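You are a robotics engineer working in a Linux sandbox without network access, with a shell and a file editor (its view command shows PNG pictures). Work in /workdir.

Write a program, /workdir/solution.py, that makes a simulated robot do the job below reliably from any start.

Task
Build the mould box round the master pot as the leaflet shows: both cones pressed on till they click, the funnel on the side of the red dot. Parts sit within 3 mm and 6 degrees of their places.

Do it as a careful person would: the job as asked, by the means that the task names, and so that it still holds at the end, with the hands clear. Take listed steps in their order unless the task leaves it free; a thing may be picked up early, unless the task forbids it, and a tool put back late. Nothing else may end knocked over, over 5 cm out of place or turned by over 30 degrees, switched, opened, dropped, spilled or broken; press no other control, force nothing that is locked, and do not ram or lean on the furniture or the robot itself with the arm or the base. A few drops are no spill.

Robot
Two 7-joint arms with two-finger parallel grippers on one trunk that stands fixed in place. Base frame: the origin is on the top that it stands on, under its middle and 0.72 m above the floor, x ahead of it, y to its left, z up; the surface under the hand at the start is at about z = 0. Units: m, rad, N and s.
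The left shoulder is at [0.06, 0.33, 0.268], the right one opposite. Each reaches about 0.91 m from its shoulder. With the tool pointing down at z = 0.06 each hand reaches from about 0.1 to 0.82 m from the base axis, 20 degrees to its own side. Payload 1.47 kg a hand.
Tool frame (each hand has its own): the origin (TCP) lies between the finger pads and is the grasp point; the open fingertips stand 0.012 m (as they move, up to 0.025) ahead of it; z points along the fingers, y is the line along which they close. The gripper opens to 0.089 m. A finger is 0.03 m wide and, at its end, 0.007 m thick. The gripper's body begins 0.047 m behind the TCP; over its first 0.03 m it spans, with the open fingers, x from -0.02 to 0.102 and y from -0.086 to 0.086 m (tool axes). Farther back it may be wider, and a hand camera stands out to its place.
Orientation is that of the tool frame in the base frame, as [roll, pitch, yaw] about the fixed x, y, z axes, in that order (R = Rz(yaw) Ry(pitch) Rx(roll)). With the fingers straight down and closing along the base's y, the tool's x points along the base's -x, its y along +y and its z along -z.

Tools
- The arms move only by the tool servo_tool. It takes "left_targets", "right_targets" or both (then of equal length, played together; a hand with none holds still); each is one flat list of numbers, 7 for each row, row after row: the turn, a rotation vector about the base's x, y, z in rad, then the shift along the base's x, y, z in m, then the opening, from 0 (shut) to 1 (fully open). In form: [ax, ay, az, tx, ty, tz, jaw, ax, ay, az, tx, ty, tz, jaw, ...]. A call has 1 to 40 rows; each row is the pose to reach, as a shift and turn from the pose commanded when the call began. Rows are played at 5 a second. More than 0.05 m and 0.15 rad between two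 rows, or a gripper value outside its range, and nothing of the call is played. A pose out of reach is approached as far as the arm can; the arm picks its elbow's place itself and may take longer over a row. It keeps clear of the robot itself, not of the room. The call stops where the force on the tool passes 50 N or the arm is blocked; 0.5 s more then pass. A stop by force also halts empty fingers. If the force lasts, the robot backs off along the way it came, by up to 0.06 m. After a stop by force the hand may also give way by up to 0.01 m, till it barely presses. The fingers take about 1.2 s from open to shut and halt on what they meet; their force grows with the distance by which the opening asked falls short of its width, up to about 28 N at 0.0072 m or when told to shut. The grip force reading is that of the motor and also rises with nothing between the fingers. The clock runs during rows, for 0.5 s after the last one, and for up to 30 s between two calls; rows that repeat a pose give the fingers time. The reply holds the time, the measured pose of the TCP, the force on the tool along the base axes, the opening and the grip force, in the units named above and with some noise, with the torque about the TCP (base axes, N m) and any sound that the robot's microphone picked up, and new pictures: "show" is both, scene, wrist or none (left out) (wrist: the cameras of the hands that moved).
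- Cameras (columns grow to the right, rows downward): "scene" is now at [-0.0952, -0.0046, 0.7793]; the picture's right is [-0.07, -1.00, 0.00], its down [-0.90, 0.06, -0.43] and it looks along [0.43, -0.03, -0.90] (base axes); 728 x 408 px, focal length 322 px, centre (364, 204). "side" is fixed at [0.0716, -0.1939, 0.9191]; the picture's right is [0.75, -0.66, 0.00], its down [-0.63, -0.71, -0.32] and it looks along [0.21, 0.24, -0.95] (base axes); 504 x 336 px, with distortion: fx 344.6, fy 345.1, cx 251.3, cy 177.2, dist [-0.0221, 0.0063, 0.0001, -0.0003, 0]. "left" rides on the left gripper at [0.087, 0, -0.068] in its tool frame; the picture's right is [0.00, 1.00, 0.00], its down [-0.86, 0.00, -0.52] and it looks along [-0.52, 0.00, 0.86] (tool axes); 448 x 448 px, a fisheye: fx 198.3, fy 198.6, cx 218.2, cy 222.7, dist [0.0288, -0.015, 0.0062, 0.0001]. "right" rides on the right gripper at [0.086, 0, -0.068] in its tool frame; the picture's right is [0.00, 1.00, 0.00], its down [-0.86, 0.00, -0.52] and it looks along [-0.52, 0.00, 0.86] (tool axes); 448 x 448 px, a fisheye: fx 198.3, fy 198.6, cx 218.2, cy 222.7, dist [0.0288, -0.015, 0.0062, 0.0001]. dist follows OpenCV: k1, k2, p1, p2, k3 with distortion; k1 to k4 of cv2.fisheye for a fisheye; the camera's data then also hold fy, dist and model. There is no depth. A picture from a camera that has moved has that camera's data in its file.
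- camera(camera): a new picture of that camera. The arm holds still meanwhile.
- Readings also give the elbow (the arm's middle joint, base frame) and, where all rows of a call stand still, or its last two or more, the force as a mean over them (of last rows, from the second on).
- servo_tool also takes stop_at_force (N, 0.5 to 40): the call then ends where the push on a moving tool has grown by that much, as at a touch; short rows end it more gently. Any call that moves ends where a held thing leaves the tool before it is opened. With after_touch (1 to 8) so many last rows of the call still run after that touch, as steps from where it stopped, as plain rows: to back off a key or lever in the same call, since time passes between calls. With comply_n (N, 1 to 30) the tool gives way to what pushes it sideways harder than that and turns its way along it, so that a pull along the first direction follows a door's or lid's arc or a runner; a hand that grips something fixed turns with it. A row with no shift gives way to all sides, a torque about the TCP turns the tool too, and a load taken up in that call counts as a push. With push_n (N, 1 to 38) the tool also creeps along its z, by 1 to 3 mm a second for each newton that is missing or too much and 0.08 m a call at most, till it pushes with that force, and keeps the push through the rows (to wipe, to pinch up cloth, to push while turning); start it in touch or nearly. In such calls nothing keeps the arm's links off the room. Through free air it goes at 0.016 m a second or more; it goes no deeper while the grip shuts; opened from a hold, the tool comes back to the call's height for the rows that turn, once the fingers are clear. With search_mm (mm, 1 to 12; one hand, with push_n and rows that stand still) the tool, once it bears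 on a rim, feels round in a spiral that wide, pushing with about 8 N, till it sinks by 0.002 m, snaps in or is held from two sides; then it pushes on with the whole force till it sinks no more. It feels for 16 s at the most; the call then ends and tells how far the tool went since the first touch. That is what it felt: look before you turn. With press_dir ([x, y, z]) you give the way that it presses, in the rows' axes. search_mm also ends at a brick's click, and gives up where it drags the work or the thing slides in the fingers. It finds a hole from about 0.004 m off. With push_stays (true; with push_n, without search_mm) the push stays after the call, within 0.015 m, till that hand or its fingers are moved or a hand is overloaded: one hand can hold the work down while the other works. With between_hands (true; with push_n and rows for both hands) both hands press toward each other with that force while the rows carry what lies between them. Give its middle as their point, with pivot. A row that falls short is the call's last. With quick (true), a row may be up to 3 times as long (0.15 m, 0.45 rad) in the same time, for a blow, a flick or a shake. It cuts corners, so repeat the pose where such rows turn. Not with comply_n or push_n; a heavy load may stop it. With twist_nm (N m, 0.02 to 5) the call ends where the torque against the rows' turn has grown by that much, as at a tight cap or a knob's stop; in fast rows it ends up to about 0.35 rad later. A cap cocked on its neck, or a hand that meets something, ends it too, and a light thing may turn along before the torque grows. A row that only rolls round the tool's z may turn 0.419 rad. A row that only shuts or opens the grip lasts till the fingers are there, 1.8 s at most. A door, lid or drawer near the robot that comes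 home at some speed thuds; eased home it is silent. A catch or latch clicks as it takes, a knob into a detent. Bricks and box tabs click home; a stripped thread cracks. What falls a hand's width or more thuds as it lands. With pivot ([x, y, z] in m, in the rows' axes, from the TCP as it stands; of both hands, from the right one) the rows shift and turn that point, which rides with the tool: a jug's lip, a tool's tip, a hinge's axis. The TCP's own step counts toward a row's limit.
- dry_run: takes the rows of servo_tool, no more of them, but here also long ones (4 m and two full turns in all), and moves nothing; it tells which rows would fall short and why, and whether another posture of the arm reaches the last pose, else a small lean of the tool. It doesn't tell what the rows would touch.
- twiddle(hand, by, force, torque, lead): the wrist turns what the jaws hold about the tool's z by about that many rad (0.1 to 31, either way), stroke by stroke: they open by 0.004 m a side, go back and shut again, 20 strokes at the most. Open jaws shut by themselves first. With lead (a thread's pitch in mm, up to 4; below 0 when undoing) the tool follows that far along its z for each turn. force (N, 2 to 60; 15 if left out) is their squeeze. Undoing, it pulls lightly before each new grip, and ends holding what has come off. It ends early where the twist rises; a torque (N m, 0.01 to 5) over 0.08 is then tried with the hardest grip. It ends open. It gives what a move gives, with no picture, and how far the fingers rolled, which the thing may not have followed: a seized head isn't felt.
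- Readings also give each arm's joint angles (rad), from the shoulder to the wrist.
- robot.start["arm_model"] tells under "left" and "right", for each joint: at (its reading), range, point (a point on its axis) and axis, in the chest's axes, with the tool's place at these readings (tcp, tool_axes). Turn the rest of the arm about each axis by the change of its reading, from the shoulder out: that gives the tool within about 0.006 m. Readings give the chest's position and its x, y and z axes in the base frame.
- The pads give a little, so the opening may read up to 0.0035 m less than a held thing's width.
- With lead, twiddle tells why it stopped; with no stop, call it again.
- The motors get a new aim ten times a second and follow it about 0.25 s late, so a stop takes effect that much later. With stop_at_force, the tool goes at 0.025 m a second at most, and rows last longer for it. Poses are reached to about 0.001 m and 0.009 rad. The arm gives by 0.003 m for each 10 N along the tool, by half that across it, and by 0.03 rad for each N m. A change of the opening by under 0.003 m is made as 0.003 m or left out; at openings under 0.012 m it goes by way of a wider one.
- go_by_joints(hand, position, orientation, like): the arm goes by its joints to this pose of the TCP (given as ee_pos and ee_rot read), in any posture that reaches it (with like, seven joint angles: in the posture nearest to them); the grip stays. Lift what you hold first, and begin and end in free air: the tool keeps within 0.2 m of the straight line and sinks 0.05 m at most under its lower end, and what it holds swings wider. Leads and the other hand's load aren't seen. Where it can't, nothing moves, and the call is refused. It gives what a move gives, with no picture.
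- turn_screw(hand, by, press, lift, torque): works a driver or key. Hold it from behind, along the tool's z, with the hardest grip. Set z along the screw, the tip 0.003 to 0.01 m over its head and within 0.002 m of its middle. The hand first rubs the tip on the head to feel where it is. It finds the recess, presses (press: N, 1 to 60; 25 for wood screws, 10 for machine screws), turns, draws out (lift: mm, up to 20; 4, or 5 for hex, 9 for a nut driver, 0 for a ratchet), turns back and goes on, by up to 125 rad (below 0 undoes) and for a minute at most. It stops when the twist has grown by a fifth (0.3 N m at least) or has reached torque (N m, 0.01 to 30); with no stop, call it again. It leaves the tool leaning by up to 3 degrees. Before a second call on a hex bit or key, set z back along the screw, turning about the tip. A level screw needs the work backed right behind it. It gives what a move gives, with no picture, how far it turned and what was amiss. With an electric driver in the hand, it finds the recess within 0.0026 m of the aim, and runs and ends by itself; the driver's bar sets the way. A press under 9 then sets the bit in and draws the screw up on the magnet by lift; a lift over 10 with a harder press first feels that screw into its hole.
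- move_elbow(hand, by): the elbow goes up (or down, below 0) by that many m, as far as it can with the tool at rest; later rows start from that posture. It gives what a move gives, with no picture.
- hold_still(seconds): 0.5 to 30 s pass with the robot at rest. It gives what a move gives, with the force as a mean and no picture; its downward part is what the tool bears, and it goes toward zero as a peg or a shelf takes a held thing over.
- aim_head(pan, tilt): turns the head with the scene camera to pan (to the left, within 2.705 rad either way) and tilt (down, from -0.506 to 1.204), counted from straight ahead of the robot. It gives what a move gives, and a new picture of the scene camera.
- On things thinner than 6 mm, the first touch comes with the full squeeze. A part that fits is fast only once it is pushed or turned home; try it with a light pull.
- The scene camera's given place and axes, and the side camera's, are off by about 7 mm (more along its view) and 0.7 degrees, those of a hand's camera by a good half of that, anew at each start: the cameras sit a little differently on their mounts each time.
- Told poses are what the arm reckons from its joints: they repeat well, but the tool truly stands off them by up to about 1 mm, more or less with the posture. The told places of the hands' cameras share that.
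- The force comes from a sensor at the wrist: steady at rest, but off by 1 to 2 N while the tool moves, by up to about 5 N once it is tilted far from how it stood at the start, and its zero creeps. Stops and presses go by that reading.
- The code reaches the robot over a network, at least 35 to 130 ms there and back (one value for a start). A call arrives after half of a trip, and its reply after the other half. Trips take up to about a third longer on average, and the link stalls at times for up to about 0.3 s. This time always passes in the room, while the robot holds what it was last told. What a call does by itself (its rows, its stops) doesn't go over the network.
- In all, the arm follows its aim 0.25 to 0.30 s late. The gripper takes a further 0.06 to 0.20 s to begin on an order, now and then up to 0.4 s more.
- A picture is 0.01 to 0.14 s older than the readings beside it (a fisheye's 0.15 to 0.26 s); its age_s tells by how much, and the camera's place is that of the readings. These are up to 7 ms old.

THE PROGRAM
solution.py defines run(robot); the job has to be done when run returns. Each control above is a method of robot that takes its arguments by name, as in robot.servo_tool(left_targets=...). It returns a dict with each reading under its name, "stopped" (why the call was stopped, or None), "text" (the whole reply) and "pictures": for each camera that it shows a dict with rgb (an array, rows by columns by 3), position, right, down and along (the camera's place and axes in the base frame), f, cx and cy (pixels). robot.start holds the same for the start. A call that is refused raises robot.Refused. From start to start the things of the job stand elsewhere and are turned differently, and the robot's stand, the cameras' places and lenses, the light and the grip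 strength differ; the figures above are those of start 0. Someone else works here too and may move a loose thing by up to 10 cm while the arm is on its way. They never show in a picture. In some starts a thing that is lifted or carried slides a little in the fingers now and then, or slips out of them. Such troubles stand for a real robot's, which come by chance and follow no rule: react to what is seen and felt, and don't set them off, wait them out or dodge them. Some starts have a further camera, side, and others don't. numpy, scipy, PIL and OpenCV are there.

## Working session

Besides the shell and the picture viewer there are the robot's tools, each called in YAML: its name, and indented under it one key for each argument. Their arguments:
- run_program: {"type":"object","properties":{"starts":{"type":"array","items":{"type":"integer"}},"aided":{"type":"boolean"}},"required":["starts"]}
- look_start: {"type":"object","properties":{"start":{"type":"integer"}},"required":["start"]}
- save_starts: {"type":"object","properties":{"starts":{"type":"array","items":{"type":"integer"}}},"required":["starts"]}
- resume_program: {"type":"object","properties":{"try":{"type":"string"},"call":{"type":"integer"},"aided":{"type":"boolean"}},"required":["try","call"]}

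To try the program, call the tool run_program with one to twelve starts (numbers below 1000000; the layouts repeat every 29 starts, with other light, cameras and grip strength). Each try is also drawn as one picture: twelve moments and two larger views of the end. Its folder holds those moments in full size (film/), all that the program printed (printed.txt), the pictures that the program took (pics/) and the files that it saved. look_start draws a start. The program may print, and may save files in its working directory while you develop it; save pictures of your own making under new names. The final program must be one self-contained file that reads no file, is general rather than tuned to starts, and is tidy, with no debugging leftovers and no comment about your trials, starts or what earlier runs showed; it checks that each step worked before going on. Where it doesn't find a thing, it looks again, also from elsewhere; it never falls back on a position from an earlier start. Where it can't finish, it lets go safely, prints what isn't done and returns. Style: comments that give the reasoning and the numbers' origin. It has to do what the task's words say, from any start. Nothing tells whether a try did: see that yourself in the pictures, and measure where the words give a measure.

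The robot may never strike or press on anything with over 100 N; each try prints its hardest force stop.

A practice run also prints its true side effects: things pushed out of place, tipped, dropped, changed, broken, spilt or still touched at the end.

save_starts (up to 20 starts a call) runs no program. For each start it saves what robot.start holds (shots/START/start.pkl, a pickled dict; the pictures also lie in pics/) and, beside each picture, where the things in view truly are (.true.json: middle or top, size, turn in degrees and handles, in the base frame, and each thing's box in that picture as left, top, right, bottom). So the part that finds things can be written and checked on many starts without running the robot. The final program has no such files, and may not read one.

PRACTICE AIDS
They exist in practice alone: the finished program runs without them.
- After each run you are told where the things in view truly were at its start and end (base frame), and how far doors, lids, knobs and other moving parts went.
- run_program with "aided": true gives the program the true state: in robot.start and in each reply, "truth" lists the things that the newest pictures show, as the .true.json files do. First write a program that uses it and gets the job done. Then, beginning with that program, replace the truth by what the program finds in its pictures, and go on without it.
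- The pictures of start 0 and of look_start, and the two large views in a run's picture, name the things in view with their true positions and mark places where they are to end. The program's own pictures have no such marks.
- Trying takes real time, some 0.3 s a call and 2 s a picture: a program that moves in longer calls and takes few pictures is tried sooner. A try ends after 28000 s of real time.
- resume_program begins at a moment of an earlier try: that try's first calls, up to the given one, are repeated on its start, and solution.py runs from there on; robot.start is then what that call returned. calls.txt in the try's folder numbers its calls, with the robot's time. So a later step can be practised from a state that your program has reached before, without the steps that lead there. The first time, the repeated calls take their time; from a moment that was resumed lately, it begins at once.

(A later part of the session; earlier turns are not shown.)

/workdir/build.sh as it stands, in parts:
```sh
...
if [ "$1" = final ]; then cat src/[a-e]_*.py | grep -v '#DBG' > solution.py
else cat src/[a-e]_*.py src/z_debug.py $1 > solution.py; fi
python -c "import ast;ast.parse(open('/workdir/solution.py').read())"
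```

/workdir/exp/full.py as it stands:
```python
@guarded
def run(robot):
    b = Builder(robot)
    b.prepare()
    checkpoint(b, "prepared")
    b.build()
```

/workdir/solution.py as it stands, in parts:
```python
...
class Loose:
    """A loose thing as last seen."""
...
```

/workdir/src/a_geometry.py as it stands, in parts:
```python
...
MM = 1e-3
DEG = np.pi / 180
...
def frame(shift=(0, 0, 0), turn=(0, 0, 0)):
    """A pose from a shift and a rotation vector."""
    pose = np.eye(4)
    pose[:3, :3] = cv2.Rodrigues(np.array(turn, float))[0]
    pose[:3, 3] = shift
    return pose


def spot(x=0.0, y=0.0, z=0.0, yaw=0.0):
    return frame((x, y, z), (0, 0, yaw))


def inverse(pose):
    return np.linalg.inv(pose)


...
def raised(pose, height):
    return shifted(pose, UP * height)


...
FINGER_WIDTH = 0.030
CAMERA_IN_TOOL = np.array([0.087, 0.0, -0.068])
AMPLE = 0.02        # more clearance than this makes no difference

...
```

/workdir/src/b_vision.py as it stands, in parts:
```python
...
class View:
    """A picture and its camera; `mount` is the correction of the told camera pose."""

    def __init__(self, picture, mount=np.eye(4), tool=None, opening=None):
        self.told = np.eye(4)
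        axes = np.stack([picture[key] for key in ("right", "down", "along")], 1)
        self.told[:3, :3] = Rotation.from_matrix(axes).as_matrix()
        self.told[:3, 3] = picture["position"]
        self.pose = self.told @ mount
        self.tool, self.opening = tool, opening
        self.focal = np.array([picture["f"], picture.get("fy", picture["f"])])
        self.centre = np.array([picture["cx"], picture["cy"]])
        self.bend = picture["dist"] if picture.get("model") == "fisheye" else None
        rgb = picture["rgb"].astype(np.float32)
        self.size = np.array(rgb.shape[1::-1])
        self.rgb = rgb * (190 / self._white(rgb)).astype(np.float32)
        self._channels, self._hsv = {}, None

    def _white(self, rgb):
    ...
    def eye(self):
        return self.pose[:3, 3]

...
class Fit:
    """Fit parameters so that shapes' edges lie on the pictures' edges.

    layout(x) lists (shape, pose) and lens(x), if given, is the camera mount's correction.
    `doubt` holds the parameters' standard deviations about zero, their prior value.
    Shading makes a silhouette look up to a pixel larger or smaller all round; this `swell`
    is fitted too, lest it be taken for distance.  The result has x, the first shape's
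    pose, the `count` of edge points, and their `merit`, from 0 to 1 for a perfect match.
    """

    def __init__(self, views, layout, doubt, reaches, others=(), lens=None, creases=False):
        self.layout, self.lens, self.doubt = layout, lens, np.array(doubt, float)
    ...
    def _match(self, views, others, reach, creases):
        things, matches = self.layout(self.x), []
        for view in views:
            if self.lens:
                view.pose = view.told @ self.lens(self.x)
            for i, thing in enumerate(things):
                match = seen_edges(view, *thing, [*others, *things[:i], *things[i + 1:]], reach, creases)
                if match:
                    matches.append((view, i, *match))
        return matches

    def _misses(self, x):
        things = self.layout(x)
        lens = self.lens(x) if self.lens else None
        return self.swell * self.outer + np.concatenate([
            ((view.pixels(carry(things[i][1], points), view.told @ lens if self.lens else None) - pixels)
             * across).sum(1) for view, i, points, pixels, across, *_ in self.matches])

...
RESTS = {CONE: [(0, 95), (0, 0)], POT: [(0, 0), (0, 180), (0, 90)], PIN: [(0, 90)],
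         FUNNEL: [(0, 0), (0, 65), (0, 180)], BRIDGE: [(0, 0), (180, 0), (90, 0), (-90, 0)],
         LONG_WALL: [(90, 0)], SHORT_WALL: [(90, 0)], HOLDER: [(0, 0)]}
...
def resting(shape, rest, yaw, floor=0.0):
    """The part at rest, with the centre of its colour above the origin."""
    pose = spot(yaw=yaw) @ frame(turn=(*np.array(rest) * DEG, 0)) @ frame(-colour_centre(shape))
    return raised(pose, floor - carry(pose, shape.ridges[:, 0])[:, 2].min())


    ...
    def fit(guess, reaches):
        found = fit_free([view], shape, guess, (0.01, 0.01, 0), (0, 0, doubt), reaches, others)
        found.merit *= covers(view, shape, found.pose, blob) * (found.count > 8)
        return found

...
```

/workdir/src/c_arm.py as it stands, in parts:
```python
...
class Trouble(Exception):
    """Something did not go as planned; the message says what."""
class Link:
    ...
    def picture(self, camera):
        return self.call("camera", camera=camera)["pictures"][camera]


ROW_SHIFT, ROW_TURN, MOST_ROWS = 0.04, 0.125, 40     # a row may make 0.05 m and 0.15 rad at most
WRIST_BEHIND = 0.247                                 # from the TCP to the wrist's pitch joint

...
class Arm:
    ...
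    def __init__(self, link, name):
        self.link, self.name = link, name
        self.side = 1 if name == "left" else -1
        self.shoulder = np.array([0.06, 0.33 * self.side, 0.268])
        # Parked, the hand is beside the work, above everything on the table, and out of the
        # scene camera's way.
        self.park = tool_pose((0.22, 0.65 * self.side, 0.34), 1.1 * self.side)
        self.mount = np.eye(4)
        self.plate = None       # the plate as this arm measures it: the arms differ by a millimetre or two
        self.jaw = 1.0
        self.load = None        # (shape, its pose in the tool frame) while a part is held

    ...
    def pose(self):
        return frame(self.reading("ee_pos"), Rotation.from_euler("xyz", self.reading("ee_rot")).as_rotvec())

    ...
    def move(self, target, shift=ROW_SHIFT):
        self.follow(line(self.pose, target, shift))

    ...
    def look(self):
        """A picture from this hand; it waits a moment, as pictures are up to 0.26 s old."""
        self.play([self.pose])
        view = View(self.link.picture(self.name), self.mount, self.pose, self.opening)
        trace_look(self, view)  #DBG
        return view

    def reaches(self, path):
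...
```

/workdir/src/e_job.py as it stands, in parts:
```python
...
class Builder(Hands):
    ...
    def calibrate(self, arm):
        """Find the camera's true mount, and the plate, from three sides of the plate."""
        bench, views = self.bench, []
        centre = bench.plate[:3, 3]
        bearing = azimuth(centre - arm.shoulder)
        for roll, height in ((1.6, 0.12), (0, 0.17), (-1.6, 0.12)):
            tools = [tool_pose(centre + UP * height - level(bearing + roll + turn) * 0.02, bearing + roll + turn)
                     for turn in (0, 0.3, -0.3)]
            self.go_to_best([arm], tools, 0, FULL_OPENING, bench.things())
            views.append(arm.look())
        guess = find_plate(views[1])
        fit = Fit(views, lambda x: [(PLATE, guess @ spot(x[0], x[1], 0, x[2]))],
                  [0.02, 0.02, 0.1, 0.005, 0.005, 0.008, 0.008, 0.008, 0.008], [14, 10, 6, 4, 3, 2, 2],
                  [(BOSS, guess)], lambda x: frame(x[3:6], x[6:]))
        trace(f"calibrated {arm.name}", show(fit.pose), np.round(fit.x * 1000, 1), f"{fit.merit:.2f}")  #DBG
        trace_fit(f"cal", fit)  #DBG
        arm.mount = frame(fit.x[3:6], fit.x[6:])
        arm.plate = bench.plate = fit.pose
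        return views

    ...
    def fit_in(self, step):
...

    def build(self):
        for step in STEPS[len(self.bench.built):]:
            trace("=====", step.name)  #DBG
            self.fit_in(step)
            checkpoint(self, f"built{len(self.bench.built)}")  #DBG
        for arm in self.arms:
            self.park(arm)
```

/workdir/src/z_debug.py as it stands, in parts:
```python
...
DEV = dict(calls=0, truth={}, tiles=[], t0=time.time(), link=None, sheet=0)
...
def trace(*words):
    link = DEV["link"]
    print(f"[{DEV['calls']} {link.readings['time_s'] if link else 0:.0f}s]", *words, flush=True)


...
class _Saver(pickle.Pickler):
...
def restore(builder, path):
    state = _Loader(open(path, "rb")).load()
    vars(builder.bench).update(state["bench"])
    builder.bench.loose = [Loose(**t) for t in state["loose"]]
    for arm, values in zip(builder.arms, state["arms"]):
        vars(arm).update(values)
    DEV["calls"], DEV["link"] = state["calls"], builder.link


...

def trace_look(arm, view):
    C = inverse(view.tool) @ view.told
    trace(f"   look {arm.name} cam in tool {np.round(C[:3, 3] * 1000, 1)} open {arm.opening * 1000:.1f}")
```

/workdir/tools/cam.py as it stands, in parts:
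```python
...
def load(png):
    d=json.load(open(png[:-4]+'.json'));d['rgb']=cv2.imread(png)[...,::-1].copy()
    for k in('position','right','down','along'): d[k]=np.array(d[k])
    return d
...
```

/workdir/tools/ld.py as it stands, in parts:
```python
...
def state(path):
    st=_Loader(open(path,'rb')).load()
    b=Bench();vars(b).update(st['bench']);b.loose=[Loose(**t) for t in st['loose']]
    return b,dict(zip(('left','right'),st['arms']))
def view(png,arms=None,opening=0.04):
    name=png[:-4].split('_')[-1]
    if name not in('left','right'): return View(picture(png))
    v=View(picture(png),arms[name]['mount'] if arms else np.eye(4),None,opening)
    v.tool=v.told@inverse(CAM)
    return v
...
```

View /workdir/view/m.png

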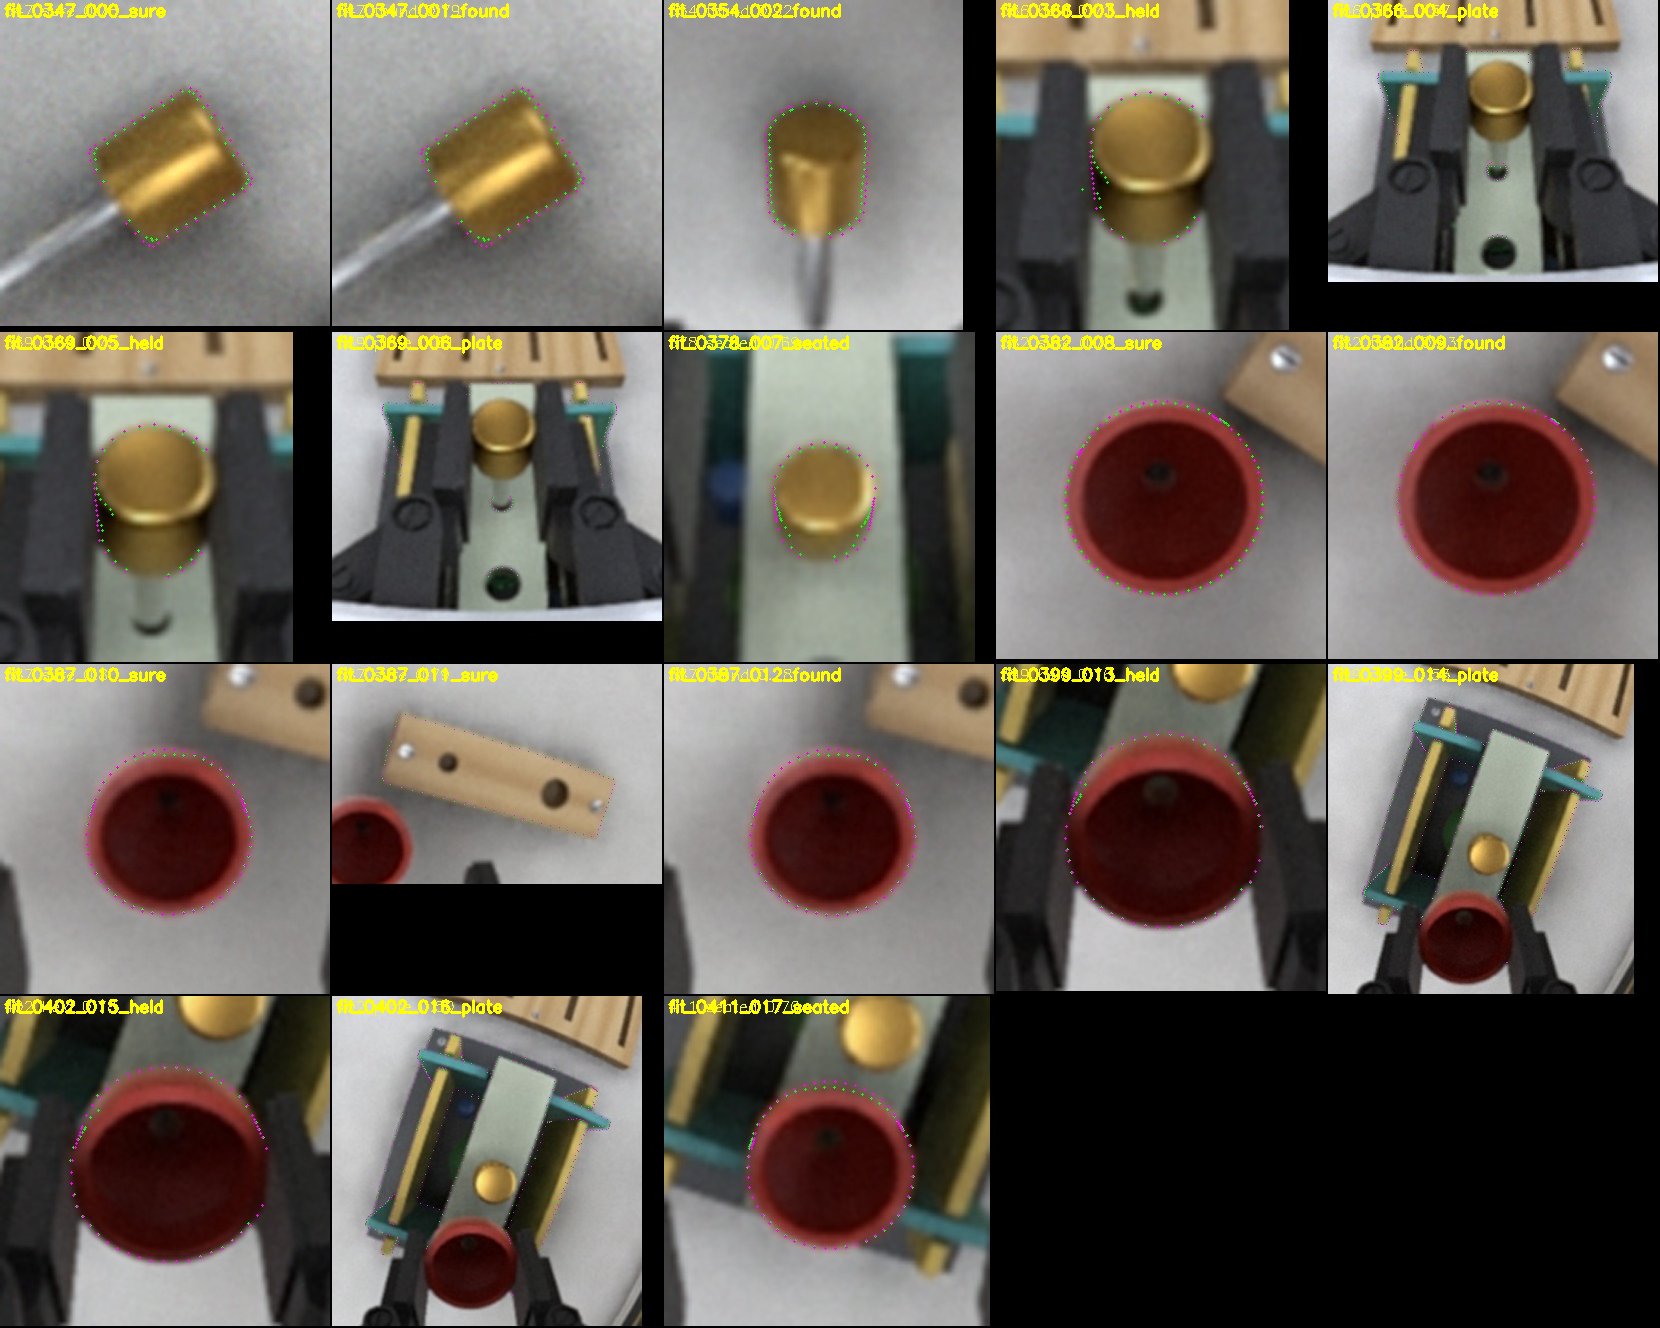

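```bash
cd /workdir && python - <<'E'
def sub(f,a,b):
    s=open(f).read(); assert a in s,(f,a); open(f,'w').write(s.replace(a,b))
sub('src/b_vision.py','''    """A picture and its camera; `mount` is the correction of the told camera pose."""

    def __init__(self, picture, mount=np.eye(4), tool=None, opening=None):
        self.told = np.eye(4)
        axes = np.stack([picture[key] for key in ("right", "down", "along")], 1)
        self.told[:3, :3] = Rotation.from_matrix(axes).as_matrix()
        self.told[:3, 3] = picture["position"]
        self.pose = self.told @ mount
        self.tool, self.opening = tool, opening
''','''    """A picture and its camera.  A hand's camera is placed by its `mount` on the tool."""

    def __init__(self, picture, tool=None, mount=None, opening=None):
        axes = np.stack([picture[key] for key in ("right", "down", "along")], 1)
        told = frame(picture["position"], Rotation.from_matrix(axes).as_rotvec())
        self.pose = told if tool is None else tool @ mount
        self.tool, self.opening = tool, opening
''')
sub('src/b_vision.py',"view.pose = view.told @ self.lens(self.x)","view.pose = view.tool @ self.lens(self.x)")
sub('src/b_vision.py',"view.told @ lens if","view.tool @ lens if")
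sub('src/b_vision.py',"is the camera mount's correction.","is the camera's mount.")
sub('src/c_arm.py',"self.mount = np.eye(4)","self.mount = inverse(self.pose) @ View(link.readings[\"pictures\"][name]).pose")
sub('src/c_arm.py',"""        view = View(self.link.picture(self.name), self.mount, self.pose, self.opening)
        trace_look(self, view)  #DBG
        return view
""","""        trace_look(self)  #DBG
        return View(self.link.picture(self.name), self.pose, self.mount, self.opening)
""")
sub('src/e_job.py',"lambda x: frame(x[3:6], x[6:]))","lambda x: arm.mount @ frame(x[3:6], x[6:]))")
sub('src/e_job.py',"arm.mount = frame(fit.x[3:6], fit.x[6:])","arm.mount = fit.lens(fit.x)")
sub('src/e_job.py',"""            self.fit_in(step)
""","""            for attempt in range(3):
                try:
                    self.fit_in(step)
                    break
                except Trouble as trouble:
                    trace("TROUBLE", trouble)  #DBG
                    self.recover()
            else:
                raise Trouble("gave up")
""")
sub('src/e_job.py',"""    def build(self):""","""    def recover(self):
        for arm in self.arms:
            if arm.load and arm.opening > 3 * MM:
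                arm.look()
                raise Trouble("still holds")
            if arm.load:
                self.bench.loose.append(Loose(arm.load[0], resting(arm.load[0], RESTS[arm.load[0]][0], 0) + frame(arm.pose[:3, 3] * (1, 1, 0)) - np.eye(4)))
                arm.load = None
                arm.look()
            if arm.pose[2, 3] < 0.2:
                arm.move(raised(arm.pose, 0.05))
                self.look(arm)

    def build(self):""")
s=open('src/z_debug.py').read()
s=s[:s.index('def trace_look')]+'''def trace_look(arm):
    with open("looks.pkl", "ab") as file:
        _Saver(file).dump(dict(calls=DEV["calls"] + 1, name=arm.name, tool=arm.pose, mount=arm.mount, opening=arm.opening, load=arm.load, plate=arm.plate))
'''
s=s.replace('''    DEV["calls"], DEV["link"] = state["calls"], builder.link''','''    DEV["calls"], DEV["link"] = state["calls"], builder.link''')
open('src/z_debug.py','w').write(s)
E
python - <<'E'
import re
s=open('/workdir/src/c_arm.py').read()
# a resumed try's start may hold no pictures
s=s.replace('self.mount = inverse(self.pose) @ View(link.readings["pictures"][name]).pose','self.mount = HAND_CAMERA')
s=s.replace('''WRIST_BEHIND = 0.247 ''','''HAND_CAMERA = frame((0.0865, 0, -0.068), (0, -31.1 * DEG, 0)) @ spot(yaw=np.pi / 2)     # as described
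WRIST_BEHIND = 0.247 ''')
open('/workdir/src/c_arm.py','w').write(s)
s=open('/workdir/src/a_geometry.py').read()
s=s.replace("CAMERA_IN_TOOL = np.array([0.087, 0.0, -0.068])\n","")
open('/workdir/src/a_geometry.py','w').write(s)
E
cd /workdir; grep -n CAMERA_IN_TOOL src/*; ./build.sh exp/full.py; python -c "
from solution import *
print(np.round(HAND_CAMERA,3))"
```

```text
[[ 0.    -0.856 -0.517  0.086]
 [ 1.     0.     0.     0.   ]
 [ 0.    -0.517  0.856 -0.068]
 [ 0.     0.     0.     1.   ]]
```

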